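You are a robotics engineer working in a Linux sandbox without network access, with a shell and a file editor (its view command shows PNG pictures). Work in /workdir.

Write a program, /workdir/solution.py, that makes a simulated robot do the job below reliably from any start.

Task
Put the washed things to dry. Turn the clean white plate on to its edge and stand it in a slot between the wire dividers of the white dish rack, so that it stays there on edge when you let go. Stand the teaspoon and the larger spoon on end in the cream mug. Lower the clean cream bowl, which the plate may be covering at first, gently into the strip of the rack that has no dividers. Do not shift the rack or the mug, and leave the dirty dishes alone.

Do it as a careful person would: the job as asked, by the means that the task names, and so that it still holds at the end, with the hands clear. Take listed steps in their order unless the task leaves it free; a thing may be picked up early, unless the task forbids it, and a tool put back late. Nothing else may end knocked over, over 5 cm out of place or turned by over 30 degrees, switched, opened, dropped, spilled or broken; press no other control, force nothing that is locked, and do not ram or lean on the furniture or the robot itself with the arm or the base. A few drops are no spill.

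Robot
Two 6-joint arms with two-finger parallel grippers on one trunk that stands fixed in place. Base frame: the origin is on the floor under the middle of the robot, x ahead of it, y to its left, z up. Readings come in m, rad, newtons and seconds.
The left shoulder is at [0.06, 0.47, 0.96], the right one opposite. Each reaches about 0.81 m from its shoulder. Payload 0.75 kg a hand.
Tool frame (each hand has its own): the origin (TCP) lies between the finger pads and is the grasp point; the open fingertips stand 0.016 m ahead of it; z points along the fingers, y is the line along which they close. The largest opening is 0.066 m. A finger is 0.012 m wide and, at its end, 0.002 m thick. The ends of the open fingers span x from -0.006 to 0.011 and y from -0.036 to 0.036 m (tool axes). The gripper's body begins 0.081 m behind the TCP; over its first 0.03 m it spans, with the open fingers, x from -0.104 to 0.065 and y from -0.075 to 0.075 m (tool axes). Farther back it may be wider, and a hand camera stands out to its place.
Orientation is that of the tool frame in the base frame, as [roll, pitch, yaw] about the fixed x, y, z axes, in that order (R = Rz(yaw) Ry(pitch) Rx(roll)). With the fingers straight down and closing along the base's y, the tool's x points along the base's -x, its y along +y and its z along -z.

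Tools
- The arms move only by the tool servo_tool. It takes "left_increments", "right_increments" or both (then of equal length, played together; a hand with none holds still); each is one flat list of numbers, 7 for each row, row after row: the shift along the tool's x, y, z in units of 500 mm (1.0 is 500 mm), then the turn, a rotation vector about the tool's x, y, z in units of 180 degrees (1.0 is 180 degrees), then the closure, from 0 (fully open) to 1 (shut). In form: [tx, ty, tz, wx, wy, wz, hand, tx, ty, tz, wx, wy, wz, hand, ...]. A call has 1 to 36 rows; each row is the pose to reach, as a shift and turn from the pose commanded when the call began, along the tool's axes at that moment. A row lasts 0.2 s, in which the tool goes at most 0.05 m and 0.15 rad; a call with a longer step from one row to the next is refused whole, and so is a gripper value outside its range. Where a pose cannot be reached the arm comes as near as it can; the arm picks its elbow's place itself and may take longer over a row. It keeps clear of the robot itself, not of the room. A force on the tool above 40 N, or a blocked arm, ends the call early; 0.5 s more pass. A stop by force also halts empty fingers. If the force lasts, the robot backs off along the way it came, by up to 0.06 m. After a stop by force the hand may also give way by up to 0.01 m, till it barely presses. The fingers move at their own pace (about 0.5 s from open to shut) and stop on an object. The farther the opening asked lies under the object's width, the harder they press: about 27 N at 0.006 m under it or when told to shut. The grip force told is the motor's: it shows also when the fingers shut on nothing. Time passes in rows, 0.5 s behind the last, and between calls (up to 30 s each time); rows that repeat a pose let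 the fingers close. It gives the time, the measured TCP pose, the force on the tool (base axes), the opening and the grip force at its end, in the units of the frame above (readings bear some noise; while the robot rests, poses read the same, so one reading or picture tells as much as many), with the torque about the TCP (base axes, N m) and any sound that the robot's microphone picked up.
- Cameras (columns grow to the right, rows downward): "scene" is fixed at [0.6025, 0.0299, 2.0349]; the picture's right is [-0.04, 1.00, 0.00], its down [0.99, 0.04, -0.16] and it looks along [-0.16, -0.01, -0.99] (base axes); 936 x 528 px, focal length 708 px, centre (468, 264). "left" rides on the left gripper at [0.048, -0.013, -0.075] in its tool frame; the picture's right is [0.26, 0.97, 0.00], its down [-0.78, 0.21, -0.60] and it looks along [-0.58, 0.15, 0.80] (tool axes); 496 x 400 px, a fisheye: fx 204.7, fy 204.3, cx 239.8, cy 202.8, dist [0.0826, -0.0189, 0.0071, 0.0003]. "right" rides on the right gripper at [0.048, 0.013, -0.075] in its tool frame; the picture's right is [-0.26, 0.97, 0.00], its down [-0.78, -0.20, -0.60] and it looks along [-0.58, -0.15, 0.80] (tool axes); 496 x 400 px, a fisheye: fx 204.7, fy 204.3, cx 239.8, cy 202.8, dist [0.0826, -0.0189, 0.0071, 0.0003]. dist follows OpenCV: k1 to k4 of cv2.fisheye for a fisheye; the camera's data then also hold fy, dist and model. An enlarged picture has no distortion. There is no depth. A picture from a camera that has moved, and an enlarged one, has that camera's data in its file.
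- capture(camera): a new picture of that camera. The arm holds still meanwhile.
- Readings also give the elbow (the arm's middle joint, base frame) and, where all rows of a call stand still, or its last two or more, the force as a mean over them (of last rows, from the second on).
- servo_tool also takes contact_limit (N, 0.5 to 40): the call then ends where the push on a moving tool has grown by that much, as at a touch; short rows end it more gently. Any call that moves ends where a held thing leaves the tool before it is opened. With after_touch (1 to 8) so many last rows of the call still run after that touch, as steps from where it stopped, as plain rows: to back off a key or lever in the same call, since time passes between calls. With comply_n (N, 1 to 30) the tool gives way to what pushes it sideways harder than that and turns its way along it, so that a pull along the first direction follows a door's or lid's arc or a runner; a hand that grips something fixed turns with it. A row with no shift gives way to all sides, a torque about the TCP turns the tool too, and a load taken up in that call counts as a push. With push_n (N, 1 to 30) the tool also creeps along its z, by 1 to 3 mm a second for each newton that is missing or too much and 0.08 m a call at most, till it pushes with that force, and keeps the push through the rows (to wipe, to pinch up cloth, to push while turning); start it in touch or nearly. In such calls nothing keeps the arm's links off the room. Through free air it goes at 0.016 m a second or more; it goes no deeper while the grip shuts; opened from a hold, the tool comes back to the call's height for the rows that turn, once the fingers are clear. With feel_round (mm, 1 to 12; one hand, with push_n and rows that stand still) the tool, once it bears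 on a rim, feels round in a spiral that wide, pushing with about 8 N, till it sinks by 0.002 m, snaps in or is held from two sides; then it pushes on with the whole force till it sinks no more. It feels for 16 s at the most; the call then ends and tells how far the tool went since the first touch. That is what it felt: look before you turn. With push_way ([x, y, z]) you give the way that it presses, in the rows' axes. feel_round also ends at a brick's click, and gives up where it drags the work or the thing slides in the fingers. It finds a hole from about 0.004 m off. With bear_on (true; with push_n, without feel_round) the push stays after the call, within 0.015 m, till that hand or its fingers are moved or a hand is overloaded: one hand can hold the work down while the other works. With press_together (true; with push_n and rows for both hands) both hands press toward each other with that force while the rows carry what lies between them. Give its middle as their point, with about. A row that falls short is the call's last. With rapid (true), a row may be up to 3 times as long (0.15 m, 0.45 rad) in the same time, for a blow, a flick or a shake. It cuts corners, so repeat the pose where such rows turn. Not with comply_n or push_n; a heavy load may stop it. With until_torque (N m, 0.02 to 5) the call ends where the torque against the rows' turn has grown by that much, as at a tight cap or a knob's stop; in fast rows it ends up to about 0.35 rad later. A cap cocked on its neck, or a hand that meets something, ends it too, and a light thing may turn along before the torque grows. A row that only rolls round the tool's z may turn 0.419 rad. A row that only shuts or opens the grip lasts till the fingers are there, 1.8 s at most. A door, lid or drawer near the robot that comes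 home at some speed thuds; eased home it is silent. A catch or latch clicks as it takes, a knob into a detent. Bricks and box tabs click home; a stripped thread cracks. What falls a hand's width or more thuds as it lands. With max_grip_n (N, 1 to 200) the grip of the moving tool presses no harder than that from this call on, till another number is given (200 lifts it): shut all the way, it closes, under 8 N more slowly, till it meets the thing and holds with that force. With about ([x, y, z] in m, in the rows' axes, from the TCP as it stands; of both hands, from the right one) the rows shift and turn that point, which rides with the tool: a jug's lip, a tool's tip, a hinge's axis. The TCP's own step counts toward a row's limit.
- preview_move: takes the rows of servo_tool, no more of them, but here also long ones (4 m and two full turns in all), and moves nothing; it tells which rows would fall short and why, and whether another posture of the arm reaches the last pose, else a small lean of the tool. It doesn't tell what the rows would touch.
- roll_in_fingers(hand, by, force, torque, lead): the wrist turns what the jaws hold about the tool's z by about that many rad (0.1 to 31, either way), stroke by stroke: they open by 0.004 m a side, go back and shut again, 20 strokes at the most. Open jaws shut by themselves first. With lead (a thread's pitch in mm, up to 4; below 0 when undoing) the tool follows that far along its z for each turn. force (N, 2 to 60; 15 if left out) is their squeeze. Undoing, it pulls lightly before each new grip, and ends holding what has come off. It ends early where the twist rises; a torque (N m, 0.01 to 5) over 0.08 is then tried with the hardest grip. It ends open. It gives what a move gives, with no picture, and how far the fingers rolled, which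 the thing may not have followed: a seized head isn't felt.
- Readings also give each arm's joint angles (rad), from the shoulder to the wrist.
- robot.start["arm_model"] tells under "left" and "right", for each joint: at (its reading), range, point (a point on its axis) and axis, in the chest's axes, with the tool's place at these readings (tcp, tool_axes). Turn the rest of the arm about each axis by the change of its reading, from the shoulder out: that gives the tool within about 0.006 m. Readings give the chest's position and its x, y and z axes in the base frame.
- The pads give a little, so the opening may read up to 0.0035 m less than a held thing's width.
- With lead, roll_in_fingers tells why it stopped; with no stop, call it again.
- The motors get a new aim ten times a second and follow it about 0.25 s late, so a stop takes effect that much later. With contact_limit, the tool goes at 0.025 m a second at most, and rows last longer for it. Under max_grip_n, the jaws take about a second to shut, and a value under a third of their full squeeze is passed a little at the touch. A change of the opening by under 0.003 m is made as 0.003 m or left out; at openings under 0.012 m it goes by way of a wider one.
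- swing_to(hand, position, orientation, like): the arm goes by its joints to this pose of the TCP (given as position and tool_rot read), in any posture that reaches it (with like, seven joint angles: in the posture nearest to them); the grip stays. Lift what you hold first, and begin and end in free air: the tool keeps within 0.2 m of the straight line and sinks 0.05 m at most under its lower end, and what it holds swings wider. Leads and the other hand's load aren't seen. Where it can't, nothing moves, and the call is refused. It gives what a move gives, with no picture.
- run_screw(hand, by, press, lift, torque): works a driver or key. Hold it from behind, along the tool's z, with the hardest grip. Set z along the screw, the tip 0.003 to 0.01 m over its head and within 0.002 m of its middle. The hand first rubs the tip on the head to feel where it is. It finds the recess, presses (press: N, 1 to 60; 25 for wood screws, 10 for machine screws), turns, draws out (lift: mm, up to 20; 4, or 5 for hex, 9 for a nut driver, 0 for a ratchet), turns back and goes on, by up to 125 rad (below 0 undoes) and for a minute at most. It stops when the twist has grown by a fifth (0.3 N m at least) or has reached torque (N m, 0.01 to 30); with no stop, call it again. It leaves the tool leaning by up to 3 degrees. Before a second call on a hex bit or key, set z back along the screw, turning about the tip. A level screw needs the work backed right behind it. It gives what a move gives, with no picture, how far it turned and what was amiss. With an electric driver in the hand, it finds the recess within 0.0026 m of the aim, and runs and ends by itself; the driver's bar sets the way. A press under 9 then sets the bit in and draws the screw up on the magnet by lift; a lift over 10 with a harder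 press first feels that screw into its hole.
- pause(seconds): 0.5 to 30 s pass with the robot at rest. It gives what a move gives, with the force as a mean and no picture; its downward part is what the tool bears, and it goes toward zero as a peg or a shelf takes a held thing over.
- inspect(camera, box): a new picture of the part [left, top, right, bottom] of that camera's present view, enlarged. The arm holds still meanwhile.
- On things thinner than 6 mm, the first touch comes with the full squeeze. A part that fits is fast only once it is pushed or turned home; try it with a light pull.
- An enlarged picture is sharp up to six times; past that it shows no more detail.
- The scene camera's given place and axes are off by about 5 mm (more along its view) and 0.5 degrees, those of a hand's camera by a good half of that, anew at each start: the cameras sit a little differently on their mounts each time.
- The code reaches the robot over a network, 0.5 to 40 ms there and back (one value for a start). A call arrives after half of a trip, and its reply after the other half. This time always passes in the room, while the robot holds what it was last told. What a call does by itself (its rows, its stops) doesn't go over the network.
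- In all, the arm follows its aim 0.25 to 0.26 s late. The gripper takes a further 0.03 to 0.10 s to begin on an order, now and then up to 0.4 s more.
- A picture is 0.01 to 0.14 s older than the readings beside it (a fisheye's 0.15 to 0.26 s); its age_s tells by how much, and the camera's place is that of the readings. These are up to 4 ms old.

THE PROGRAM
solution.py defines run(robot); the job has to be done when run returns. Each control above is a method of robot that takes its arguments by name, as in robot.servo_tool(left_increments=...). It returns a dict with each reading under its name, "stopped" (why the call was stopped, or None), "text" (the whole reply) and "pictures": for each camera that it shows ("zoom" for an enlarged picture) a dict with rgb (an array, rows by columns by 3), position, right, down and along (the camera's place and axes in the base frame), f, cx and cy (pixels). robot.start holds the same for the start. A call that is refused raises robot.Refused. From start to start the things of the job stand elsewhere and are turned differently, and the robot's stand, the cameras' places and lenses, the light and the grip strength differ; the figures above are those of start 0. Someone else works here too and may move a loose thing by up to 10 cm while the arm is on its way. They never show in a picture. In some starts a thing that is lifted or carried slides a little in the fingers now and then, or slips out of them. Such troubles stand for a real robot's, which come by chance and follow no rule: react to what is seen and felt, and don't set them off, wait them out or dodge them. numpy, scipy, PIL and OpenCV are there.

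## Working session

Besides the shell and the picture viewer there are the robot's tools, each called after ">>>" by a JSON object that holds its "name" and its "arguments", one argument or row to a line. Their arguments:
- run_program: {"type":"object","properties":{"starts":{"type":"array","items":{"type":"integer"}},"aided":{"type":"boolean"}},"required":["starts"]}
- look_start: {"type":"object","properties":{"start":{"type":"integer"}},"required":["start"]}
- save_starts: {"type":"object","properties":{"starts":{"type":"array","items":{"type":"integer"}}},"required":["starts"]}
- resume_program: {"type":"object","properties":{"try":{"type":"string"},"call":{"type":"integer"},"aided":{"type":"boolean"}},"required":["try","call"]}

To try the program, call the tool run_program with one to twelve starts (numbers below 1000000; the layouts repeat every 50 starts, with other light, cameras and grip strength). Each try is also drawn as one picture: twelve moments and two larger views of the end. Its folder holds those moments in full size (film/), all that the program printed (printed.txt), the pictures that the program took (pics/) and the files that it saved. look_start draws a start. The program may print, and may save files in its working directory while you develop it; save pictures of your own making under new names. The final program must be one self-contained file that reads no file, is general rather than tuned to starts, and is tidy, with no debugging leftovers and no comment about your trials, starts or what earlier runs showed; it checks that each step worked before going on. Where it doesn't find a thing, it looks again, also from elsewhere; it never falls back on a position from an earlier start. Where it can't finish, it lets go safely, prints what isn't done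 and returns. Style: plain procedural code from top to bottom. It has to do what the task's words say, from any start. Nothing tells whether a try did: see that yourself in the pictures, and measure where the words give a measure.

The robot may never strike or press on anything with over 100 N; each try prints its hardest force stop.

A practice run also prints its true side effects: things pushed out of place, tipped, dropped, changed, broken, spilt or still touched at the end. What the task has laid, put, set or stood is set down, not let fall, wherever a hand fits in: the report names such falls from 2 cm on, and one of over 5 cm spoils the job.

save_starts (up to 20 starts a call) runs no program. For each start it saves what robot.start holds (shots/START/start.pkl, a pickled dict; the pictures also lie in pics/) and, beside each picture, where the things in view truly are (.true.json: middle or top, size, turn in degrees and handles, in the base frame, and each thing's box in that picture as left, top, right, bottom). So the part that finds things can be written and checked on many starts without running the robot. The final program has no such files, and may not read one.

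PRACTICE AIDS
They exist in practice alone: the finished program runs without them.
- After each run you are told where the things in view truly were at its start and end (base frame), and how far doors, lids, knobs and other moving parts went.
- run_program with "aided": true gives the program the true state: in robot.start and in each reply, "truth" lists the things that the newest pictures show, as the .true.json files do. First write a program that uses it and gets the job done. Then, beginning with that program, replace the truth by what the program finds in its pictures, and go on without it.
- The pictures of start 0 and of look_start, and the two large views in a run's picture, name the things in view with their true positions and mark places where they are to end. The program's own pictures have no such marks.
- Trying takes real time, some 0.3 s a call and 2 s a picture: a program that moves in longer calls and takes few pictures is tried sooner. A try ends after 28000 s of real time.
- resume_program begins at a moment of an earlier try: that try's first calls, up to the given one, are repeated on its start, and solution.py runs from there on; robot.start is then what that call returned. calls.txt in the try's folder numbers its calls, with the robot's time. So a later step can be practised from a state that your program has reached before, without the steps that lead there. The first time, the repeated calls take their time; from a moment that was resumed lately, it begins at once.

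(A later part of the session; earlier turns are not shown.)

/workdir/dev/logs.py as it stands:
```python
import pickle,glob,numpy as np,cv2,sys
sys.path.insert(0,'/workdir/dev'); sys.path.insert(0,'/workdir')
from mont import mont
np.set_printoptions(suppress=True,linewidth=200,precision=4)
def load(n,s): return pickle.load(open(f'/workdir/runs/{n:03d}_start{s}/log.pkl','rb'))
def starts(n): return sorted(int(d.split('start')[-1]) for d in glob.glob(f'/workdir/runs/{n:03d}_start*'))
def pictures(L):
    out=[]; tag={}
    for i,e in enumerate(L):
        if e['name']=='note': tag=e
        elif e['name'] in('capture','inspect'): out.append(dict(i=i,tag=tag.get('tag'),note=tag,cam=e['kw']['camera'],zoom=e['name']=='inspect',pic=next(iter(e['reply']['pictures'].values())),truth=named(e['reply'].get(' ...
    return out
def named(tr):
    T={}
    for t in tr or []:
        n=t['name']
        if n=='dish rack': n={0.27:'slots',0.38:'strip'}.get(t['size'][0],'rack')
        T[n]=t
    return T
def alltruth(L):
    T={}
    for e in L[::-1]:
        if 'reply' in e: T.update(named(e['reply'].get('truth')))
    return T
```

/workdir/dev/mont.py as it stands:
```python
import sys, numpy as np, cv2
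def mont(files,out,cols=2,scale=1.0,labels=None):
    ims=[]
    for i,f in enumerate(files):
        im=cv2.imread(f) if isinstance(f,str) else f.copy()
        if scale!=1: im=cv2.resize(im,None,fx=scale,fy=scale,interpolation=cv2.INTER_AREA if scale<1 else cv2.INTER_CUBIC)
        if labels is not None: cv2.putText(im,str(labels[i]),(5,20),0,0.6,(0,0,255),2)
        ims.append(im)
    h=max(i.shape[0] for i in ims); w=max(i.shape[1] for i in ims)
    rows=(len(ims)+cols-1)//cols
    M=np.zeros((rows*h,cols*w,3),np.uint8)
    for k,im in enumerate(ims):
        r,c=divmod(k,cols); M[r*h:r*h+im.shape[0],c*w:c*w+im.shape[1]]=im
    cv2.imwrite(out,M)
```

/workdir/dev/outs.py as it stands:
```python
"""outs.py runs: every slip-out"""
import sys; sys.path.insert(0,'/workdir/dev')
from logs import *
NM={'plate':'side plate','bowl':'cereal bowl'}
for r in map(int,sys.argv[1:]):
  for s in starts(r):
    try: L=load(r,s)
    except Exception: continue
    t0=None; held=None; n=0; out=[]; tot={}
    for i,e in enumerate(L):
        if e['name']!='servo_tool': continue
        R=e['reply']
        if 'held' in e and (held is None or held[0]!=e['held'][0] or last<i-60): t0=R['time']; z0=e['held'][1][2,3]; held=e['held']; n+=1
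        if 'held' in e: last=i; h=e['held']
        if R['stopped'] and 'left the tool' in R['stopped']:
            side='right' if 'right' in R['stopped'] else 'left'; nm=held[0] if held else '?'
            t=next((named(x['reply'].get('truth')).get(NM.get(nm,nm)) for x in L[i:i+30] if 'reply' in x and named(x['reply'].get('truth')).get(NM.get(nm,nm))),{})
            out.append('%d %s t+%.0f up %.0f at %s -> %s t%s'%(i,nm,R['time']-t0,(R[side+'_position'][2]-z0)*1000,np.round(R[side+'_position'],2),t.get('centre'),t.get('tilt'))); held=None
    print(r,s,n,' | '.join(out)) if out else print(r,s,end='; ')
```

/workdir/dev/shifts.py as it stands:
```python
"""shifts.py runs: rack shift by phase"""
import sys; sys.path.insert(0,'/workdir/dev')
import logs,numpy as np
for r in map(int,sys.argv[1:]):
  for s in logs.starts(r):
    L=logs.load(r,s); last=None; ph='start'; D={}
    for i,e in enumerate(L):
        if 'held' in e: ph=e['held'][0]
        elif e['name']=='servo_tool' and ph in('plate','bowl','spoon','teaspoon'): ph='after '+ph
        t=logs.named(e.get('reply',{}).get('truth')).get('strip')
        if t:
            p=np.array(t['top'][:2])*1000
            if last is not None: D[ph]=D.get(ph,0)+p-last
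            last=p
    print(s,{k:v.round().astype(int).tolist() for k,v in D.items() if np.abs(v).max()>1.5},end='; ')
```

>>> {"name": "run_program", "arguments": {
  "starts": [45,95,145,195,140,141,142,143,144,146,147,148],
  "aided": true
}}

```text
start 45: the program ran to its end; ended at 632 s after 489 calls; force stops 0; side effects: none; picture: runs/044_start45/film.png
truly, at the start (base frame, m): side plate middle [0.46, 0.43, 0.972], turned -90.0 degrees; dish rack top [0.448, 0.09, 0.924], turned -90.0 degrees; teaspoon middle [0.361, -0.402, 0.907], turned -72.0 degrees; drying mug top [0.48, -0.25, 0.907], turned -90.0 degrees; spoon middle [0.309, -0.295, 0.909], turned -180.0 degrees; cereal bowl middle [0.46, 0.43, 0.934], turned -90.0 degrees; dish rack top [0.317, 0.05, 0.924], turned -90.0 degrees; dish rack middle [0.4, 0.05, 0.963], turned -90.0 degrees; dish cloth middle [0.39, -0.697, 0.904], its own corners [[0.253, -0.58, 0.903], [0.267, -0.831, 0.904], [0.526, -0.817, 0.905], [0.509, -0.561, 0.903]], 100% lying open; mug middle [0.48, -0.268, 0.947], turned -90.0 degrees; front ring knob middle [0.613, -0.309, 0.913], turned to 0.0 degrees (shut 0.0, open 270.0)
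truly, at the end (base frame, m): side plate middle [0.44, 0.167, 1.02], turned -8.0 degrees; dish rack top [0.448, 0.09, 0.924], turned -90.0 degrees; teaspoon middle [0.471, -0.229, 0.971], turned -83.0 degrees; drying mug top [0.48, -0.25, 0.907], turned -90.0 degrees; spoon middle [0.482, -0.223, 0.983], turned -99.0 degrees; cereal bowl middle [0.325, -0.076, 0.958], turned -138.0 degrees; dish rack top [0.317, 0.05, 0.924], turned -90.0 degrees; spray bottle trigger middle [0.364, 0.711, 1.125], turned to -0.0 degrees (shut 0.0, open 20.0); spray bottle middle [0.4, 0.705, 1.035], turned -10.0 degrees; mug middle [0.48, -0.268, 0.947], turned -90.0 degrees; front ring knob middle [0.613, -0.309, 0.913], turned to 0.0 degrees (shut 0.0, open 270.0); dishwasher program dial middle [0.263, -0.363, 0.782], turned to 0.0 degrees (shut 0.0, open 240.0)
truly, parts that move: front ring knob turns from 0 (shut) to 270 (open) degrees: 0 at the start, 0 to 0 on the way, 0 at the end; dishwasher program dial turns from 0 (shut) to 240 (open) degrees: 0 at the start, 0 to 0 on the way, 0 at the end; spray bottle trigger turns from 0 (shut) to 20 (open) degrees: -0 at the start, -0 to -0 on the way, -0 at the end; back ring knob turns from 0 (shut) to 270 (open) degrees: 0 at the start, 0 to 0 on the way, 0 at the end; kitchen scale tare button slides from 0 (shut) to 2 (open) mm: -0 at the start, -0 to -0 on the way, -0 at the end; top drawer slides from 0 (shut) to 475 (open) mm: 0 at the start, 0 to 0 on the way, 0 at the end; second drawer slides from 0 (shut) to 475 (open) mm: 0 at the start, 0 to 0 on the way, 0 at the end; kettle switch turns from 0 (shut) to 14 (open) degrees: 0 at the start, 0 to 0 on the way, 0 at the end

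start 95: the program ran to its end; ended at 837 s after 597 calls; force stops 0; side effects: none; picture: runs/044_start95/film.png
truly, at the start (base frame, m): side plate middle [0.46, 0.43, 0.972], turned -90.0 degrees; dish rack top [0.448, 0.09, 0.924], turned -90.0 degrees; teaspoon middle [0.361, -0.402, 0.907], turned -72.0 degrees; drying mug top [0.48, -0.25, 0.907], turned -90.0 degrees; spoon middle [0.309, -0.295, 0.909], turned -180.0 degrees; dish rack top [0.317, 0.05, 0.924], turned -90.0 degrees; dish rack middle [0.4, 0.05, 0.963], turned -90.0 degrees; dish cloth middle [0.39, -0.697, 0.904], its own corners [[0.253, -0.58, 0.903], [0.267, -0.831, 0.904], [0.526, -0.817, 0.905], [0.509, -0.561, 0.903]], 100% lying open; mug middle [0.48, -0.268, 0.947], turned -90.0 degrees; front ring knob middle [0.613, -0.309, 0.913], turned to 0.0 degrees (shut 0.0, open 270.0)
truly, at the end (base frame, m): side plate middle [0.443, 0.154, 1.02], turned -5.0 degrees; dish rack top [0.449, 0.077, 0.924], turned -91.0 degrees; teaspoon middle [0.49, -0.25, 0.965], turned -131.0 degrees; drying mug top [0.476, -0.255, 0.907], turned -84.0 degrees; spoon middle [0.501, -0.263, 0.984], turned 150.0 degrees; cereal bowl middle [0.321, -0.076, 0.958], turned -155.0 degrees; dish rack top [0.317, 0.039, 0.924], turned -91.0 degrees; spray bottle trigger middle [0.364, 0.711, 1.125], turned to -0.0 degrees (shut 0.0, open 20.0); mug middle [0.478, -0.272, 0.947], turned -84.0 degrees; spray bottle middle [0.4, 0.705, 1.035], turned -10.0 degrees; front ring knob middle [0.613, -0.309, 0.913], turned to 0.0 degrees (shut 0.0, open 270.0)
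truly, parts that move: front ring knob turns from 0 (shut) to 270 (open) degrees: 0 at the start, 0 to 0 on the way, 0 at the end; dishwasher program dial turns from 0 (shut) to 240 (open) degrees: 0 at the start, 0 to 0 on the way, 0 at the end; spray bottle trigger turns from 0 (shut) to 20 (open) degrees: -0 at the start, -0 to -0 on the way, -0 at the end; back ring knob turns from 0 (shut) to 270 (open) degrees: 0 at the start, 0 to 0 on the way, 0 at the end; kitchen scale tare button slides from 0 (shut) to 2 (open) mm: -0 at the start, -0 to -0 on the way, -0 at the end; top drawer slides from 0 (shut) to 475 (open) mm: 0 at the start, 0 to 0 on the way, 0 at the end; kettle switch turns from 0 (shut) to 14 (open) degrees: 0 at the start, 0 to 0 on the way, 0 at the end; second drawer slides from 0 (shut) to 475 (open) mm: 0 at the start, 0 to 0 on the way, 0 at the end

start 145: the program ran to its end; ended at 632 s after 493 calls; force stops 0; side effects: none; picture: runs/044_start145/film.png
truly, at the start (base frame, m): side plate middle [0.46, 0.43, 0.972], turned -90.0 degrees; dish rack top [0.448, 0.09, 0.924], turned -90.0 degrees; teaspoon middle [0.361, -0.402, 0.907], turned -72.0 degrees; drying mug top [0.48, -0.25, 0.907], turned -90.0 degrees; spoon middle [0.309, -0.295, 0.909], turned -180.0 degrees; dish rack top [0.317, 0.05, 0.924], turned -90.0 degrees; spray bottle trigger middle [0.364, 0.711, 1.125], turned to -0.0 degrees (shut 0.0, open 20.0); spray bottle middle [0.4, 0.705, 1.035], turned -10.0 degrees; dish cloth middle [0.39, -0.697, 0.904], its own corners [[0.253, -0.58, 0.903], [0.267, -0.831, 0.904], [0.526, -0.817, 0.905], [0.509, -0.561, 0.903]], 100% lying open; mug middle [0.48, -0.268, 0.947], turned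 -90.0 degrees; kitchen scale tare button middle [0.299, 0.815, 0.919], slid to -0.0 (shut 0.0, open 0.002); front ring knob middle [0.613, -0.309, 0.913], turned to 0.0 degrees (shut 0.0, open 270.0)
truly, at the end (base frame, m): side plate middle [0.454, 0.163, 1.02], turned -8.0 degrees; dish rack top [0.448, 0.085, 0.924], turned -90.0 degrees; teaspoon middle [0.48, -0.226, 0.972], turned -89.0 degrees; drying mug top [0.48, -0.25, 0.907], turned -90.0 degrees; spoon middle [0.47, -0.225, 0.983], turned -70.0 degrees; cereal bowl middle [0.322, -0.076, 0.958], turned -140.0 degrees; dish rack top [0.317, 0.046, 0.924], turned -90.0 degrees; spray bottle middle [0.4, 0.705, 1.035], turned -10.0 degrees; mug middle [0.48, -0.268, 0.947], turned -90.0 degrees; front ring knob middle [0.613, -0.309, 0.913], turned to 0.0 degrees (shut 0.0, open 270.0); cooker hood light button middle [0.604, -0.329, 1.562], slid to -0.0 (shut 0.0, open 0.002)
truly, parts that move: spray bottle trigger turns from 0 (shut) to 20 (open) degrees: -0 at the start, -0 to -0 on the way, -0 at the end; kitchen scale tare button slides from 0 (shut) to 2 (open) mm: -0 at the start, -0 to -0 on the way, -0 at the end; front ring knob turns from 0 (shut) to 270 (open) degrees: 0 at the start, 0 to 0 on the way, 0 at the end; dishwasher program dial turns from 0 (shut) to 240 (open) degrees: 0 at the start, 0 to 0 on the way, 0 at the end; back ring knob turns from 0 (shut) to 270 (open) degrees: 0 at the start, 0 to 0 on the way, 0 at the end; cooker hood light button slides from 0 (shut) to 2 (open) mm: -0 at the start, -0 to -0 on the way, -0 at the end; top drawer slides from 0 (shut) to 475 (open) mm: 0 at the start, 0 to 0 on the way, 0 at the end; second drawer slides from 0 (shut) to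 475 (open) mm: 0 at the start, 0 to 0 on the way, 0 at the end

start 195: the program ran to its end; ended at 651 s after 498 calls; force stops 0; side effects: none; picture: runs/044_start195/film.png
truly, at the start (base frame, m): side plate middle [0.46, 0.43, 0.972], turned -90.0 degrees; dish rack top [0.448, 0.09, 0.924], turned -90.0 degrees; teaspoon middle [0.361, -0.402, 0.907], turned -72.0 degrees; drying mug top [0.48, -0.25, 0.907], turned -90.0 degrees; spoon middle [0.309, -0.295, 0.909], turned -180.0 degrees; cereal bowl middle [0.46, 0.43, 0.934], turned -90.0 degrees; dish rack top [0.317, 0.05, 0.924], turned -90.0 degrees; dish rack middle [0.4, 0.05, 0.963], turned -90.0 degrees; dish cloth middle [0.39, -0.697, 0.904], its own corners [[0.253, -0.58, 0.903], [0.267, -0.831, 0.904], [0.526, -0.817, 0.905], [0.509, -0.561, 0.903]], 100% lying open; mug middle [0.48, -0.268, 0.947], turned -90.0 degrees; dishwasher program dial middle [0.263, -0.363, 0.782], turned to 0.0 degrees (shut 0.0, open 240.0); dishwasher power button middle [0.272, -0.305, 0.776], slid to -0.0 (shut 0.0, open 0.002); dishwasher start button middle [0.272, -0.641, 0.776], slid to -0.0 (shut 0.0, open 0.002); front ring knob middle [0.613, -0.309, 0.913], turned to 0.0 degrees (shut 0.0, open 270.0)
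truly, at the end (base frame, m): side plate middle [0.448, 0.167, 1.02], turned -7.0 degrees; dish rack top [0.448, 0.09, 0.924], turned -90.0 degrees; teaspoon middle [0.479, -0.222, 0.974], turned -105.0 degrees; drying mug top [0.48, -0.25, 0.907], turned -90.0 degrees; spoon middle [0.464, -0.229, 0.983], turned -57.0 degrees; cereal bowl middle [0.324, -0.074, 0.958], turned -149.0 degrees; dish rack top [0.317, 0.05, 0.924], turned -90.0 degrees; spray bottle middle [0.4, 0.705, 1.035], turned -10.0 degrees; mug middle [0.48, -0.268, 0.947], turned -90.0 degrees; front ring knob middle [0.613, -0.309, 0.913], turned to 0.0 degrees (shut 0.0, open 270.0); dishwasher program dial middle [0.263, -0.363, 0.782], turned to 0.0 degrees (shut 0.0, open 240.0)
truly, parts that move: dishwasher program dial turns from 0 (shut) to 240 (open) degrees: 0 at the start, 0 to 0 on the way, 0 at the end; dishwasher power button slides from 0 (shut) to 2 (open) mm: -0 at the start, -0 to -0 on the way, -0 at the end; dishwasher start button slides from 0 (shut) to 2 (open) mm: -0 at the start, -0 to -0 on the way, -0 at the end; front ring knob turns from 0 (shut) to 270 (open) degrees: 0 at the start, 0 to 0 on the way, 0 at the end; spray bottle trigger turns from 0 (shut) to 20 (open) degrees: -0 at the start, -0 to -0 on the way, -0 at the end; back ring knob turns from 0 (shut) to 270 (open) degrees: 0 at the start, 0 to 0 on the way, 0 at the end; kitchen scale tare button slides from 0 (shut) to 2 (open) mm: -0 at the start, -0 to -0 on the way, -0 at the end; top drawer slides from 0 (shut) to 475 (open) mm: 0 at the start, 0 to 0 on the way, 0 at the end

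start 140: the program ran to its end; ended at 713 s after 569 calls; force stops 0; side effects: none; picture: runs/044_start140/film.png
truly, at the start (base frame, m): side plate middle [0.46, 0.43, 0.972], turned -90.0 degrees; dish rack top [0.435, 0.089, 0.924], turned -87.0 degrees; teaspoon middle [0.348, -0.233, 0.907], turned -1.0 degrees; drying mug top [0.501, -0.253, 0.907], turned -79.0 degrees; spoon middle [0.309, -0.295, 0.909], turned -180.0 degrees; cereal bowl middle [0.46, 0.43, 0.934], turned -90.0 degrees; dish rack top [0.306, 0.041, 0.924], turned -87.0 degrees; dish rack middle [0.389, 0.046, 0.963], turned -87.0 degrees; dish cloth middle [0.39, -0.697, 0.904], its own corners [[0.253, -0.58, 0.903], [0.267, -0.831, 0.904], [0.526, -0.817, 0.905], [0.509, -0.561, 0.903]], 100% lying open; mug middle [0.504, -0.271, 0.947], turned -79.0 degrees; front ring knob middle [0.613, -0.309, 0.913], turned to 0.0 degrees (shut 0.0, open 270.0)
truly, at the end (base frame, m): side plate middle [0.368, 0.168, 1.014], turned -12.0 degrees; dish rack top [0.433, 0.09, 0.925], turned -87.0 degrees; teaspoon middle [0.494, -0.228, 0.973], turned -90.0 degrees; drying mug top [0.501, -0.253, 0.907], turned -79.0 degrees; spoon middle [0.483, -0.233, 0.983], turned -43.0 degrees; cereal bowl middle [0.314, -0.082, 0.96], turned -145.0 degrees; dish rack top [0.304, 0.042, 0.919], turned -87.0 degrees; spray bottle trigger middle [0.364, 0.711, 1.125], turned to -0.0 degrees (shut 0.0, open 20.0); spray bottle middle [0.4, 0.705, 1.035], turned -10.0 degrees; mug middle [0.504, -0.271, 0.947], turned -79.0 degrees; front ring knob middle [0.613, -0.309, 0.913], turned to 0.0 degrees (shut 0.0, open 270.0)
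truly, parts that move: front ring knob turns from 0 (shut) to 270 (open) degrees: 0 at the start, 0 to 0 on the way, 0 at the end; dishwasher program dial turns from 0 (shut) to 240 (open) degrees: 0 at the start, 0 to 0 on the way, 0 at the end; spray bottle trigger turns from 0 (shut) to 20 (open) degrees: -0 at the start, -0 to -0 on the way, -0 at the end; back ring knob turns from 0 (shut) to 270 (open) degrees: 0 at the start, 0 to 0 on the way, 0 at the end; kitchen scale tare button slides from 0 (shut) to 2 (open) mm: -0 at the start, -0 to -0 on the way, -0 at the end; top drawer slides from 0 (shut) to 475 (open) mm: 0 at the start, 0 to 0 on the way, 0 at the end; second drawer slides from 0 (shut) to 475 (open) mm: 0 at the start, 0 to 0 on the way, 0 at the end; kettle switch turns from 0 (shut) to 14 (open) degrees: 0 at the start, 0 to 0 on the way, 0 at the end

start 141: the program ran to its end; ended at 693 s after 510 calls; force stops 0; side effects: none; picture: runs/044_start141/film.png
truly, at the start (base frame, m): side plate middle [0.46, 0.43, 0.972], turned -90.0 degrees; dish rack top [0.448, 0.09, 0.924], turned -90.0 degrees; teaspoon middle [0.325, -0.369, 0.907], turned -163.0 degrees; drying mug top [0.477, -0.359, 0.907], turned -96.0 degrees; spoon middle [0.309, -0.295, 0.909], turned -180.0 degrees; cereal bowl middle [0.46, 0.43, 0.934], turned -90.0 degrees; dish rack top [0.317, 0.05, 0.924], turned -90.0 degrees; spray bottle trigger middle [0.364, 0.711, 1.125], turned to -0.0 degrees (shut 0.0, open 20.0); mug middle [0.475, -0.377, 0.947], turned -96.0 degrees; spray bottle middle [0.4, 0.705, 1.035], turned -10.0 degrees; dish cloth middle [0.39, -0.697, 0.904], its own corners [[0.253, -0.58, 0.903], [0.267,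 -0.831, 0.904], [0.526, -0.817, 0.905], [0.509, -0.561, 0.903]], 100% lying open; kitchen scale tare button middle [0.299, 0.815, 0.919], slid to -0.0 (shut 0.0, open 0.002); front ring knob middle [0.613, -0.309, 0.913], turned to 0.0 degrees (shut 0.0, open 270.0)
truly, at the end (base frame, m): side plate middle [0.451, 0.165, 1.02], turned -8.0 degrees; dish rack top [0.448, 0.088, 0.924], turned -90.0 degrees; teaspoon middle [0.495, -0.375, 0.972], turned 137.0 degrees; drying mug top [0.477, -0.359, 0.907], turned -96.0 degrees; spoon middle [0.501, -0.371, 0.983], turned 146.0 degrees; cereal bowl middle [0.341, -0.076, 0.968], turned -130.0 degrees; dish rack top [0.317, 0.048, 0.924], turned -90.0 degrees; spray bottle trigger middle [0.364, 0.711, 1.125], turned to -0.0 degrees (shut 0.0, open 20.0); mug middle [0.475, -0.377, 0.947], turned -96.0 degrees; spray bottle middle [0.4, 0.705, 1.035], turned -10.0 degrees; front ring knob middle [0.613, -0.309, 0.913], turned to 0.0 degrees (shut 0.0, open 270.0)
truly, parts that move: spray bottle trigger turns from 0 (shut) to 20 (open) degrees: -0 at the start, -0 to -0 on the way, -0 at the end; kitchen scale tare button slides from 0 (shut) to 2 (open) mm: -0 at the start, -0 to -0 on the way, -0 at the end; front ring knob turns from 0 (shut) to 270 (open) degrees: 0 at the start, 0 to 0 on the way, 0 at the end; dishwasher program dial turns from 0 (shut) to 240 (open) degrees: 0 at the start, 0 to 0 on the way, 0 at the end; back ring knob turns from 0 (shut) to 270 (open) degrees: 0 at the start, 0 to 0 on the way, 0 at the end; top drawer slides from 0 (shut) to 475 (open) mm: 0 at the start, 0 to 0 on the way, 0 at the end; second drawer slides from 0 (shut) to 475 (open) mm: 0 at the start, 0 to 0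 on the way, 0 at the end; kettle switch turns from 0 (shut) to 14 (open) degrees: 0 at the start, 0 to 0 on the way, 0 at the end

start 142: the program ran to its end; ended at 954 s after 701 calls; force stops 0; side effects: none; picture: runs/044_start142/film.png
truly, at the start (base frame, m): side plate middle [0.46, 0.38, 0.972], turned -90.0 degrees; dish rack top [0.437, 0.078, 0.924], turned -88.0 degrees; teaspoon middle [0.37, -0.32, 0.907], turned -180.0 degrees; drying mug top [0.48, -0.3, 0.907], turned -90.0 degrees; spoon middle [0.309, -0.345, 0.909], turned -180.0 degrees; cereal bowl middle [0.46, 0.38, 0.934], turned -90.0 degrees; dish rack top [0.308, 0.033, 0.924], turned -88.0 degrees; spray bottle trigger middle [0.364, 0.661, 1.125], turned to -0.0 degrees (shut 0.0, open 20.0); spray bottle middle [0.4, 0.655, 1.035], turned -10.0 degrees; mug middle [0.48, -0.318, 0.947], turned -90.0 degrees; kitchen scale tare button middle [0.299, 0.765, 0.919], slid to -0.0 (shut 0.0, open 0.002); dishwasher program dial middle [0.263, -0.413, 0.782], turned to 0.0 degrees (shut 0.0, open 240.0); dish cloth middle [0.39, -0.747, 0.904], its own corners [[0.253, -0.63, 0.903], [0.267, -0.881, 0.904], [0.526, -0.867, 0.905], [0.509, -0.611, 0.903]], 100% lying open; dishwasher power button middle [0.272, -0.355, 0.776], slid to -0.0 (shut 0.0, open 0.002); front ring knob middle [0.613, -0.359, 0.913], turned to 0.0 degrees (shut 0.0, open 270.0); kitchen scale middle [0.385, 0.82, 0.909], turned -90.0 degrees
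truly, at the end (base frame, m): side plate middle [0.427, 0.154, 1.021], turned -2.0 degrees; dish rack top [0.437, 0.078, 0.924], turned -88.0 degrees; teaspoon middle [0.5, -0.285, 0.973], turned -165.0 degrees; drying mug top [0.48, -0.3, 0.907], turned -90.0 degrees; spoon middle [0.471, -0.273, 0.984], turned -87.0 degrees; cereal bowl middle [0.318, -0.089, 0.958], turned -130.0 degrees; dish rack top [0.308, 0.033, 0.924], turned -88.0 degrees; spray bottle trigger middle [0.364, 0.661, 1.125], turned to -0.0 degrees (shut 0.0, open 20.0); spray bottle middle [0.4, 0.655, 1.035], turned -10.0 degrees; mug middle [0.48, -0.318, 0.947], turned -90.0 degrees; front ring knob middle [0.613, -0.359, 0.913], turned to 0.0 degrees (shut 0.0, open 270.0)
truly, parts that move: spray bottle trigger turns from 0 (shut) to 20 (open) degrees: -0 at the start, -0 to -0 on the way, -0 at the end; kitchen scale tare button slides from 0 (shut) to 2 (open) mm: -0 at the start, -0 to -0 on the way, -0 at the end; dishwasher program dial turns from 0 (shut) to 240 (open) degrees: 0 at the start, 0 to 0 on the way, 0 at the end; dishwasher power button slides from 0 (shut) to 2 (open) mm: -0 at the start, -0 to -0 on the way, -0 at the end; front ring knob turns from 0 (shut) to 270 (open) degrees: 0 at the start, 0 to 0 on the way, 0 at the end; back ring knob turns from 0 (shut) to 270 (open) degrees: 0 at the start, 0 to 0 on the way, 0 at the end; top drawer slides from 0 (shut) to 475 (open) mm: 0 at the start, 0 to 0 on the way, 0 at the end; kettle switch turns from 0 (shut) to 14 (open) degrees: 0 at the start, 0 to 0 on the way, 0 at the end

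start 143: the program ran to its end; ended at 762 s after 604 calls; force stops 0; side effects: none; picture: runs/044_start143/film.png
truly, at the start (base frame, m): side plate middle [0.51, 0.38, 0.972], turned -90.0 degrees; dish rack top [0.498, 0.04, 0.924], turned -90.0 degrees; teaspoon middle [0.368, -0.247, 0.907], turned -176.0 degrees; drying mug top [0.517, -0.349, 0.907], turned 10.0 degrees; spoon middle [0.359, -0.345, 0.909], turned -180.0 degrees; dish rack top [0.367, 0.0, 0.924], turned -90.0 degrees; spray bottle trigger middle [0.414, 0.661, 1.125], turned to -0.0 degrees (shut 0.0, open 20.0); spray bottle middle [0.45, 0.655, 1.035], turned -10.0 degrees; mug middle [0.535, -0.346, 0.947], turned 10.0 degrees; dishwasher program dial middle [0.313, -0.413, 0.782], turned to 0.0 degrees (shut 0.0, open 240.0); kitchen scale tare button middle [0.349, 0.765, 0.919], slid to -0.0 (shut 0.0, open 0.002); dish cloth middle [0.44, -0.747, 0.904], its own corners [[0.303, -0.63, 0.903], [0.317, -0.881, 0.904], [0.576, -0.867, 0.905], [0.559, -0.611, 0.903]], 100% lying open
truly, at the end (base frame, m): side plate middle [0.499, 0.145, 1.02], turned -8.0 degrees; dish rack top [0.498, 0.038, 0.924], turned -90.0 degrees; teaspoon middle [0.539, -0.34, 0.971], turned 172.0 degrees; drying mug top [0.517, -0.349, 0.907], turned 10.0 degrees; spoon middle [0.509, -0.323, 0.983], turned -84.0 degrees; cereal bowl middle [0.373, -0.032, 0.958], turned 177.0 degrees; dish rack top [0.367, -0.002, 0.924], turned -90.0 degrees; mug middle [0.535, -0.346, 0.947], turned 10.0 degrees; spray bottle middle [0.45, 0.655, 1.035], turned -10.0 degrees; front ring knob middle [0.663, -0.359, 0.913], turned to 0.0 degrees (shut 0.0, open 270.0); dishwasher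 program dial middle [0.313, -0.413, 0.782], turned to 0.0 degrees (shut 0.0, open 240.0)
truly, parts that move: spray bottle trigger turns from 0 (shut) to 20 (open) degrees: -0 at the start, -0 to -0 on the way, -0 at the end; dishwasher program dial turns from 0 (shut) to 240 (open) degrees: 0 at the start, 0 to 0 on the way, 0 at the end; kitchen scale tare button slides from 0 (shut) to 2 (open) mm: -0 at the start, -0 to -0 on the way, -0 at the end; back ring knob turns from 0 (shut) to 270 (open) degrees: 0 at the start, 0 to 0 on the way, 0 at the end; front ring knob turns from 0 (shut) to 270 (open) degrees: 0 at the start, 0 to 0 on the way, 0 at the end; top drawer slides from 0 (shut) to 475 (open) mm: 0 at the start, 0 to 0 on the way, 0 at the end; second drawer slides from 0 (shut) to 475 (open) mm: 0 at the start, 0 to 0 on the way, 0 at the end; kettle switch turns from 0 (shut) to 14 (open) degrees: 0 at the start, 0 to 0 on the way, 0 at the end

start 144: the program ran to its end; ended at 677 s after 523 calls; force stops 0; side effects: none; picture: runs/044_start144/film.png
truly, at the start (base frame, m): side plate middle [0.51, 0.43, 0.972], turned -90.0 degrees; dish rack top [0.49, 0.116, 0.924], turned -87.0 degrees; teaspoon middle [0.362, -0.213, 0.907], turned 20.0 degrees; drying mug top [0.548, -0.312, 0.907], turned -175.0 degrees; spoon middle [0.359, -0.295, 0.909], turned -180.0 degrees; cereal bowl middle [0.51, 0.43, 0.934], turned -90.0 degrees; dish rack top [0.361, 0.069, 0.924], turned -87.0 degrees; dish rack middle [0.444, 0.074, 0.963], turned -87.0 degrees; mug middle [0.53, -0.314, 0.947], turned -175.0 degrees; dish cloth middle [0.44, -0.697, 0.904], its own corners [[0.303, -0.58, 0.903], [0.317, -0.831,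 0.904], [0.576, -0.817, 0.905], [0.559, -0.561, 0.903]], 100% lying open; dishwasher program dial middle [0.313, -0.363, 0.782], turned to 0.0 degrees (shut 0.0, open 240.0); dishwasher power button middle [0.322, -0.305, 0.776], slid to -0.0 (shut 0.0, open 0.002)
truly, at the end (base frame, m): side plate middle [0.48, 0.19, 1.02], turned -5.0 degrees; dish rack top [0.489, 0.113, 0.924], turned -87.0 degrees; teaspoon middle [0.544, -0.289, 0.972], turned -70.0 degrees; drying mug top [0.548, -0.312, 0.907], turned -175.0 degrees; spoon middle [0.563, -0.289, 0.983], turned -114.0 degrees; cereal bowl middle [0.371, -0.059, 0.958], turned -134.0 degrees; dish rack top [0.36, 0.067, 0.924], turned -87.0 degrees; spray bottle trigger middle [0.414, 0.711, 1.125], turned to -0.0 degrees (shut 0.0, open 20.0); spray bottle middle [0.45, 0.705, 1.035], turned -10.0 degrees; mug middle [0.53, -0.314, 0.947], turned -175.0 degrees; front ring knob middle [0.663, -0.309, 0.913], turned to 0.0 degrees (shut 0.0, open 270.0); kitchen scale tare button middle [0.349, 0.815, 0.919], slid to -0.0 (shut 0.0, open 0.002); dishwasher program dial middle [0.313, -0.363, 0.782], turned to 0.0 degrees (shut 0.0, open 240.0)
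truly, parts that move: dishwasher program dial turns from 0 (shut) to 240 (open) degrees: 0 at the start, 0 to 0 on the way, 0 at the end; dishwasher power button slides from 0 (shut) to 2 (open) mm: -0 at the start, -0 to -0 on the way, -0 at the end; dishwasher start button slides from 0 (shut) to 2 (open) mm: -0 at the start, -0 to -0 on the way, -0 at the end; spray bottle trigger turns from 0 (shut) to 20 (open) degrees: -0 at the start, -0 to -0 on the way, -0 at the end; kitchen scale tare button slides from 0 (shut) to 2 (open) mm: -0 at the start, -0 to -0 on the way, -0 at the end; back ring knob turns from 0 (shut) to 270 (open) degrees: 0 at the start, 0 to 0 on the way, 0 at the end; front ring knob turns from 0 (shut) to 270 (open) degrees: 0 at the start, 0 to 0 on the way, 0 at the end; kettle switch turns from 0 (shut) to 14 (open) degrees: 0 at the start, 0 to 0 on the way, 0 at the end

start 146: the program ran to its end; ended at 679 s after 527 calls; force stops 0; side effects: none; picture: runs/044_start146/film.png
truly, at the start (base frame, m): side plate middle [0.61, 0.43, 0.972], turned -90.0 degrees; dish rack top [0.598, 0.09, 0.924], turned -90.0 degrees; teaspoon middle [0.511, -0.398, 0.907], turned -129.0 degrees; spoon middle [0.459, -0.295, 0.909], turned -180.0 degrees; cereal bowl middle [0.61, 0.43, 0.934], turned -90.0 degrees; dish rack top [0.467, 0.05, 0.924], turned -90.0 degrees; dish rack middle [0.55, 0.05, 0.963], turned -90.0 degrees; dishwasher program dial middle [0.413, -0.363, 0.782], turned to 0.0 degrees (shut 0.0, open 240.0); dish cloth middle [0.54, -0.697, 0.904], its own corners [[0.403, -0.58, 0.903], [0.417, -0.831, 0.904], [0.676, -0.817, 0.905], [0.659, -0.561, 0.903]], 100% lying open; dishwasher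 power button middle [0.422, -0.305, 0.776], slid to -0.0 (shut 0.0, open 0.002)
truly, at the end (base frame, m): side plate middle [0.6, 0.194, 1.02], turned -8.0 degrees; dish rack top [0.598, 0.086, 0.924], turned -90.0 degrees; teaspoon middle [0.669, -0.264, 0.972], turned -119.0 degrees; drying mug top [0.653, -0.281, 0.907], turned -75.0 degrees; spoon middle [0.677, -0.295, 0.983], turned 160.0 degrees; cereal bowl middle [0.472, 0.014, 0.958], turned -178.0 degrees; dish rack top [0.467, 0.047, 0.924], turned -90.0 degrees; spray bottle trigger middle [0.514, 0.711, 1.125], turned to -0.0 degrees (shut 0.0, open 20.0); spray bottle middle [0.55, 0.705, 1.035], turned -10.0 degrees; mug middle [0.658, -0.298, 0.947], turned -75.0 degrees; dishwasher program dial middle [0.413, -0.363, 0.782], turned to 0.0 degrees (shut 0.0, open 240.0); front ring knob middle [0.763, -0.309, 0.913], turned to 0.0 degrees (shut 0.0, open 270.0); kitchen scale tare button middle [0.449, 0.815, 0.919], slid to -0.0 (shut 0.0, open 0.002)
truly, parts that move: dishwasher program dial turns from 0 (shut) to 240 (open) degrees: 0 at the start, 0 to 0 on the way, 0 at the end; dishwasher power button slides from 0 (shut) to 2 (open) mm: -0 at the start, -0 to -0 on the way, -0 at the end; spray bottle trigger turns from 0 (shut) to 20 (open) degrees: -0 at the start, -0 to -0 on the way, -0 at the end; front ring knob turns from 0 (shut) to 270 (open) degrees: 0 at the start, 0 to 0 on the way, 0 at the end; kitchen scale tare button slides from 0 (shut) to 2 (open) mm: -0 at the start, -0 to -0 on the way, -0 at the end; top drawer slides from 0 (shut) to 475 (open) mm: 0 at the start, 0 to 0 on the way, 0 at the end; kettle switch turns from 0 (shut) to 14 (open) degrees: 0 at the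 start, 0 to 0 on the way, 0 at the end; second drawer slides from 0 (shut) to 475 (open) mm: 0 at the start, 0 to 0 on the way, 0 at the end

start 147: the program ran to its end; ended at 736 s after 563 calls; force stops 0; side effects: none; picture: runs/044_start147/film.png
truly, at the start (base frame, m): side plate middle [0.46, 0.38, 0.972], turned -90.0 degrees; dish rack top [0.435, 0.012, 0.924], turned -90.0 degrees; teaspoon middle [0.37, -0.32, 0.907], turned -180.0 degrees; spoon middle [0.309, -0.345, 0.909], turned -180.0 degrees; cereal bowl middle [0.46, 0.38, 0.934], turned -90.0 degrees; dish rack top [0.304, -0.028, 0.924], turned -90.0 degrees; spray bottle trigger middle [0.364, 0.661, 1.125], turned to -0.0 degrees (shut 0.0, open 20.0); spray bottle middle [0.4, 0.655, 1.035], turned -10.0 degrees; mug middle [0.48, -0.318, 0.947], turned -90.0 degrees; kitchen scale tare button middle [0.299, 0.765, 0.919], slid to -0.0 (shut 0.0, open 0.002); dish cloth middle [0.39, -0.747, 0.904], its own corners [[0.253, -0.63, 0.903], [0.267, -0.881, 0.904], [0.526, -0.867, 0.905], [0.509, -0.611, 0.903]], 100% lying open; front ring knob middle [0.613, -0.359, 0.913], turned to 0.0 degrees (shut 0.0, open 270.0); kitchen scale middle [0.385, 0.82, 0.909], turned -90.0 degrees; kettle switch middle [0.596, 0.718, 0.938], turned to 0.0 degrees (shut 0.0, open 14.0)
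truly, at the end (base frame, m): side plate middle [0.428, 0.086, 1.02], turned -14.0 degrees; dish rack top [0.435, 0.009, 0.924], turned -90.0 degrees; teaspoon middle [0.477, -0.277, 0.971], turned -92.0 degrees; spoon middle [0.47, -0.275, 0.984], turned -76.0 degrees; cereal bowl middle [0.31, -0.092, 0.958], turned 120.0 degrees; dish rack top [0.304, -0.03, 0.924], turned -90.0 degrees; spray bottle trigger middle [0.364, 0.661, 1.125], turned to -0.0 degrees (shut 0.0, open 20.0); mug middle [0.48, -0.318, 0.947], turned -90.0 degrees; spray bottle middle [0.4, 0.655, 1.035], turned -10.0 degrees; front ring knob middle [0.613, -0.359, 0.913], turned to 0.0 degrees (shut 0.0, open 270.0); cooker hood high fan button middle [0.604, -0.463, 1.562], slid to -0.0 (shut 0.0, open 0.002); cooker hood low fan button middle [0.604, -0.428, 1.562], slid to -0.0 (shut 0.0, open 0.002); dish cloth middle [0.39, -0.747, 0.904], its own corners [[0.253, -0.63, 0.903], [0.267, -0.881, 0.904], [0.526, -0.867, 0.905], [0.509, -0.611, 0.903]], 100% lying open
truly, parts that move: spray bottle trigger turns from 0 (shut) to 20 (open) degrees: -0 at the start, -0 to -0 on the way, -0 at the end; kitchen scale tare button slides from 0 (shut) to 2 (open) mm: -0 at the start, -0 to -0 on the way, -0 at the end; front ring knob turns from 0 (shut) to 270 (open) degrees: 0 at the start, 0 to 0 on the way, 0 at the end; kettle switch turns from 0 (shut) to 14 (open) degrees: 0 at the start, 0 to 0 on the way, 0 at the end; back ring knob turns from 0 (shut) to 270 (open) degrees: 0 at the start, 0 to 0 on the way, 0 at the end; cooker hood low fan button slides from 0 (shut) to 2 (open) mm: -0 at the start, -0 to -0 on the way, -0 at the end; cooker hood light button slides from 0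 (shut) to 2 (open) mm: -0 at the start, -0 to -0 on the way, -0 at the end; cooker hood high fan button slides from 0 (shut) to 2 (open) mm: -0 at the start, -0 to -0 on the way, -0 at the end

start 148: the program ran to its end; ended at 706 s after 510 calls; force stops 0; side effects: none; picture: runs/044_start148/film.png
truly, at the start (base frame, m): side plate middle [0.46, 0.33, 0.972], turned -90.0 degrees; dish rack top [0.357, -0.09, 0.924], turned 87.0 degrees; teaspoon middle [0.37, -0.37, 0.907], turned -180.0 degrees; spoon middle [0.309, -0.395, 0.909], turned -180.0 degrees; dish rack top [0.49, -0.056, 0.924], turned 87.0 degrees; spray bottle middle [0.4, 0.605, 1.035], turned -10.0 degrees; mug middle [0.5, -0.373, 0.947], turned -94.0 degrees; kitchen scale tare button middle [0.299, 0.715, 0.919], slid to -0.0 (shut 0.0, open 0.002); dishwasher program dial middle [0.263, -0.463, 0.782], turned to 0.0 degrees (shut 0.0, open 240.0); kitchen scale middle [0.385, 0.77, 0.909], turned -90.0 degrees; front ring knob middle [0.613, -0.409, 0.913], turned to 0.0 degrees (shut 0.0, open 270.0); kettle switch middle [0.596, 0.668, 0.938], turned to 0.0 degrees (shut 0.0, open 14.0); dish cloth middle [0.39, -0.797, 0.904], its own corners [[0.253, -0.68, 0.903], [0.267, -0.931, 0.904], [0.526, -0.917, 0.905], [0.509, -0.661, 0.903]], 100% lying open; back ring knob middle [0.613, -0.289, 0.913], turned to 0.0 degrees (shut 0.0, open 270.0)
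truly, at the end (base frame, m): side plate middle [0.364, -0.058, 1.024], turned -3.0 degrees; dish rack top [0.357, -0.09, 0.924], turned 87.0 degrees; teaspoon middle [0.524, -0.356, 0.971], turned -160.0 degrees; drying mug top [0.501, -0.355, 0.907], turned -94.0 degrees; spoon middle [0.527, -0.363, 0.983], turned 157.0 degrees; cereal bowl middle [0.488, 0.064, 0.958], turned -125.0 degrees; dish rack top [0.49, -0.056, 0.924], turned 87.0 degrees; spray bottle trigger middle [0.364, 0.611, 1.125], turned to -0.0 degrees (shut 0.0, open 20.0); spray bottle middle [0.4, 0.605, 1.035], turned -10.0 degrees; mug middle [0.5, -0.373, 0.947], turned -94.0 degrees; front ring knob middle [0.613, -0.409, 0.913], turned to 0.0 degrees (shut 0.0, open 270.0)
truly, parts that move: kitchen scale tare button slides from 0 (shut) to 2 (open) mm: -0 at the start, -0 to -0 on the way, -0 at the end; dishwasher program dial turns from 0 (shut) to 240 (open) degrees: 0 at the start, 0 to 0 on the way, 0 at the end; front ring knob turns from 0 (shut) to 270 (open) degrees: 0 at the start, 0 to 0 on the way, 0 at the end; kettle switch turns from 0 (shut) to 14 (open) degrees: 0 at the start, 0 to 0 on the way, 0 at the end; back ring knob turns from 0 (shut) to 270 (open) degrees: 0 at the start, 0 to 0 on the way, 0 at the end; dishwasher power button slides from 0 (shut) to 2 (open) mm: -0 at the start, -0 to -0 on the way, -0 at the end; spray bottle trigger turns from 0 (shut) to 20 (open) degrees: -0 at the start, -0 to -0 on the way, -0 at the end; top drawer slides from 0 (shut) to 475 (open) mm: 0 at the start, 0 to 0 on the way, 0 at the end
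```

```bash
cd /workdir; grep -H "Trouble\|PLACE" runs/044_start*/out.txt | sed 's/runs.044_start//; s/.out.txt//' | cut -c1-130; python3 dev/shifts.py 44; echo; python3 dev/outs.py 44
```

```text
140:139 IN PLACE plate 0.40 err [-1 10 -7] true [0.395, 0.169, 1.016] 84
140:363 IN PLACE teaspoon 0.38 err [ 0  5 -1] true [0.49, -0.23, 0.974] 75
140:493 IN PLACE spoon 0.47 err [1 1 2] true [0.483, -0.233, 0.983] 55
140:638 IN PLACE bowl 0.54 err [-2  9 -4] true [0.314, -0.082, 0.96] 5
141:139 IN PLACE plate 0.36 err [ 1  5 -5] true [0.451, 0.165, 1.02] 81
141:284 IN PLACE teaspoon 0.48 err [ 2  0 -2] true [0.494, -0.375, 0.972] 69
141:Trouble: the spoon has been moved
141:436 IN PLACE spoon 0.64 err [1 5 1] true [0.501, -0.371, 0.983] 55
141:585 IN PLACE bowl 0.57 err [ 0  6 -5] true [0.341, -0.076, 0.968] 21
142:Trouble: the left arm found no clear route
142:138 IN PLACE plate 0.37 err [ 2  6 -4] true [0.427, 0.155, 1.021] 81
142:Trouble: the fingers did not get a good hold of the teaspoon
142:Trouble: the fingers did not get a good hold of the teaspoon
142:459 IN PLACE teaspoon 0.56 err [ 0 -2 -2] true [0.498, -0.288, 0.971] 109
142:Trouble: the right arm stopped in row 1 (right hand): the held thing left the tool; the commanded pose is now the measured one
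142:647 IN PLACE spoon 0.60 err [ 2 -3 -2] true [0.471, -0.273, 0.984] 56
142:794 IN PLACE bowl 0.56 err [ 2  6 -3] true [0.318, -0.089, 0.958] 0
143:144 IN PLACE plate 0.33 err [ 0 13 -2] true [0.499, 0.145, 1.02] 81
143:403 IN PLACE teaspoon 0.59 err [ 0  1 -2] true [0.538, -0.353, 0.971] 67
143:539 IN PLACE spoon 0.55 err [-1  0  0] true [0.509, -0.323, 0.983] 55
143:685 IN PLACE bowl 0.58 err [ 1  5 -4] true [0.373, -0.032, 0.958] 0
144:137 IN PLACE plate 0.36 err [ 0  5 -5] true [0.48, 0.191, 1.02] 81
144:Trouble: the fingers did not get a good hold of the teaspoon
144:331 IN PLACE teaspoon 0.42 err [10  5  3] true [0.547, -0.29, 0.971] 69
144:455 IN PLACE spoon 0.71 err [ 7 -3 -1] true [0.563, -0.289, 0.983] 55
144:598 IN PLACE bowl 0.56 err [ 3  6 -4] true [0.371, -0.059, 0.958] 0
145:144 IN PLACE plate 0.35 err [ 1  4 -5] true [0.445, 0.164, 1.021] 81
145:288 IN PLACE teaspoon 0.36 err [3 3 0] true [0.48, -0.229, 0.971] 67
145:415 IN PLACE spoon 0.49 err [ 1 -3 -2] true [0.47, -0.225, 0.983] 55
145:561 IN PLACE bowl 0.53 err [ 1  5 -4] true [0.322, -0.076, 0.958] 0
146:141 IN PLACE plate 0.36 err [-1  5 -3] true [0.6, 0.194, 1.02] 81
146:282 IN PLACE teaspoon 0.62 err [ 5 -1 -1] true [0.667, -0.264, 0.971] 68
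146:Trouble: the hand was held up on its way to the spoon
146:435 IN PLACE spoon 0.56 err [-3  6 -2] true [0.677, -0.295, 0.983] 56
146:Trouble: the bowl did not go right down
146:610 IN PLACE bowl 0.61 err [ 1  2 -2] true [0.472, 0.014, 0.958] 0
147:145 IN PLACE plate 0.35 err [ 0 10 -3] true [0.428, 0.086, 1.02] 81
147:366 IN PLACE teaspoon 0.46 err [ 3  2 -3] true [0.478, -0.278, 0.971] 69
147:494 IN PLACE spoon 0.47 err [ 1  0 -4] true [0.47, -0.275, 0.984] 57
147:632 IN PLACE bowl 0.59 err [ 1  4 -3] true [0.31, -0.092, 0.958] 0
148:144 IN PLACE plate 0.35 err [ 0  6 -2] true [0.364, -0.058, 1.024] 90
148:291 IN PLACE teaspoon 0.53 err [ 1  1 -2] true [0.516, -0.342, 0.97] 66
148:418 IN PLACE spoon 0.61 err [-3 13 -2] true [0.527, -0.363, 0.983] 56
148:Trouble: the bowl has been moved
148:586 IN PLACE bowl 0.46 err [ 2  9 -3] true [0.488, 0.064, 0.958] 0
195:139 IN PLACE plate 0.37 err [ 1  4 -5] true [0.449, 0.167, 1.02] 81
195:276 IN PLACE teaspoon 0.43 err [-1 -2 -2] true [0.479, -0.223, 0.974] 74
195:415 IN PLACE spoon 0.41 err [-2  2 -2] true [0.464, -0.229, 0.983] 55
195:565 IN PLACE bowl 0.56 err [ 2  5 -2] true [0.324, -0.074, 0.958] 0
45:140 IN PLACE plate 0.34 err [ 1  6 -6] true [0.441, 0.167, 1.02] 81
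45:277 IN PLACE teaspoon 0.42 err [0 1 2] true [0.479, -0.228, 0.971] 68
45:411 IN PLACE spoon 0.60 err [-5 -4  2] true [0.482, -0.223, 0.983] 55
45:556 IN PLACE bowl 0.48 err [ 3  7 -1] true [0.325, -0.076, 0.958] 0
95:144 IN PLACE plate 0.37 err [-1  3 -7] true [0.436, 0.164, 1.021] 81
95:Trouble: the teaspoon has been moved
95:340 IN PLACE teaspoon 0.40 err [ 5  5 -2] true [0.485, -0.246, 0.965] 118
95:467 IN PLACE spoon 0.65 err [1 1 0] true [0.501, -0.263, 0.984] 57
95:Trouble: the left arm stopped in row 12 (left hand): the held thing left the tool; the commanded pose is now the measured one
95:Trouble: the bowl is not where it was
95:695 IN PLACE bowl 0.57 err [ 1  7 -6] true [0.321, -0.076, 0.958] 0
45 {}; 95 {'after plate': [0, -3], 'bowl': [0, -6], 'after bowl': [0, -2]}; 140 {}; 141 {'after plate': [0, -2]}; 142 {}; 143 {'after plate': [0, -2]}; 144 {'after plate': [-1, -2]}; 145 {'after plate': [0, -3]}; 146 {'after plate': [0, -3]}; 147 {'after plate': [0, -2]}; 148 {}; 195 {}; 
44 45; 44 95 5 518 bowl t+17 up 213 at [0.48 0.38 1.16] -> [0.518, 0.315, 0.946] t27
44 140; 44 141; 44 142 6 500 spoon t+4 up 30 at [ 0.34 -0.35  0.95] -> [0.311, -0.347, 0.909] t0
44 143; 44 144; 44 145; 44 146; 44 147; 44 148; 44 195; 
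```

```bash
cd /workdir; cat dev/truth.py dev/plate_end.py; OMP_NUM_THREADS=1 python3 - <<'E'
import sys; sys.path.insert(0,'/workdir/dev')
from logs import *
import glob,os
seen={}
for d in sorted(glob.glob('runs/0[2-4]*_start*/log.pkl')):
    r,s=d.split('/')[1].split('_start'); r=int(r); s=int(s)
    if s%50 in seen or r in(42,43): continue
    try: L=load(r,s)
    except Exception: continue
    T={}
    for e in L[:60]:
        for k,v in named(e.get('reply',{}).get('truth')).items(): T.setdefault(k,v)
    if 'strip' not in T or 'side plate' not in T: continue
    seen[s%50]=T
import pickle; pickle.dump(seen,open('/tmp/layouts.pkl','wb'))
print(len(seen)); print(seen[40]['strip']); print({k:v for k,v in seen[40].items() if 'rack' in k or 'slot' in k})
E
```

```text
import json, numpy as np
def truth(i):
    T={}
    for c in ['scene','left','right']:
        for t in json.load(open(f'/workdir/shots/{i}/pics/000_{c}.true.json'))['things']:
            n=t['name']
            if n=='dish rack':
                n={0.27:'slots',0.38:'strip',0.42:'rack'}[t['size'][0]]
            T[n]=t
    return T
"""plate_end.py runs: where the plate and bowl truly end in the rack's frame"""
import sys,glob; sys.path.insert(0,'/workdir/dev')
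from t_hand import *
for r in map(int,sys.argv[1:]):
  out=[]
  for s in starts(r):
    try: L=load(r,s)
    except Exception as e: continue
    last={}
    for e in L:
        R=e.get('reply') or {}
        last.update(named(R.get('truth')) if R.get('truth') else {})
    if 'strip' not in last or 'side plate' not in last: continue
    st=last['strip']; yaw=np.radians(st['yaw']+90); u=np.array([np.cos(yaw),np.sin(yaw)]); v=np.array([-u[1],u[0]])
    d=np.array(last['side plate']['centre'][:2])-st['top'][:2]
    out.append('%d:a%.0f/%d'%(s,1e3*(d@u-.083),last['side plate'].get('tilt',0)))
  print(r,' '.join(out))
50
{'name': 'dish rack', 'top': [0.306, 0.041, 0.924], 'size': [0.38, 0.134], 'yaw': -87.0}
{'slots': {'name': 'dish rack', 'top': [0.435, 0.089, 0.924], 'size': [0.27, 0.096], 'yaw': -87.0}, 'rack': {'name': 'dish rack', 'centre': [0.389, 0.046, 0.963], 'size': [0.42, 0.32, 0.125], 'yaw': -87.0, 'tilt': 0, 'foot_top_z': [0.9, 1.025]}}
```

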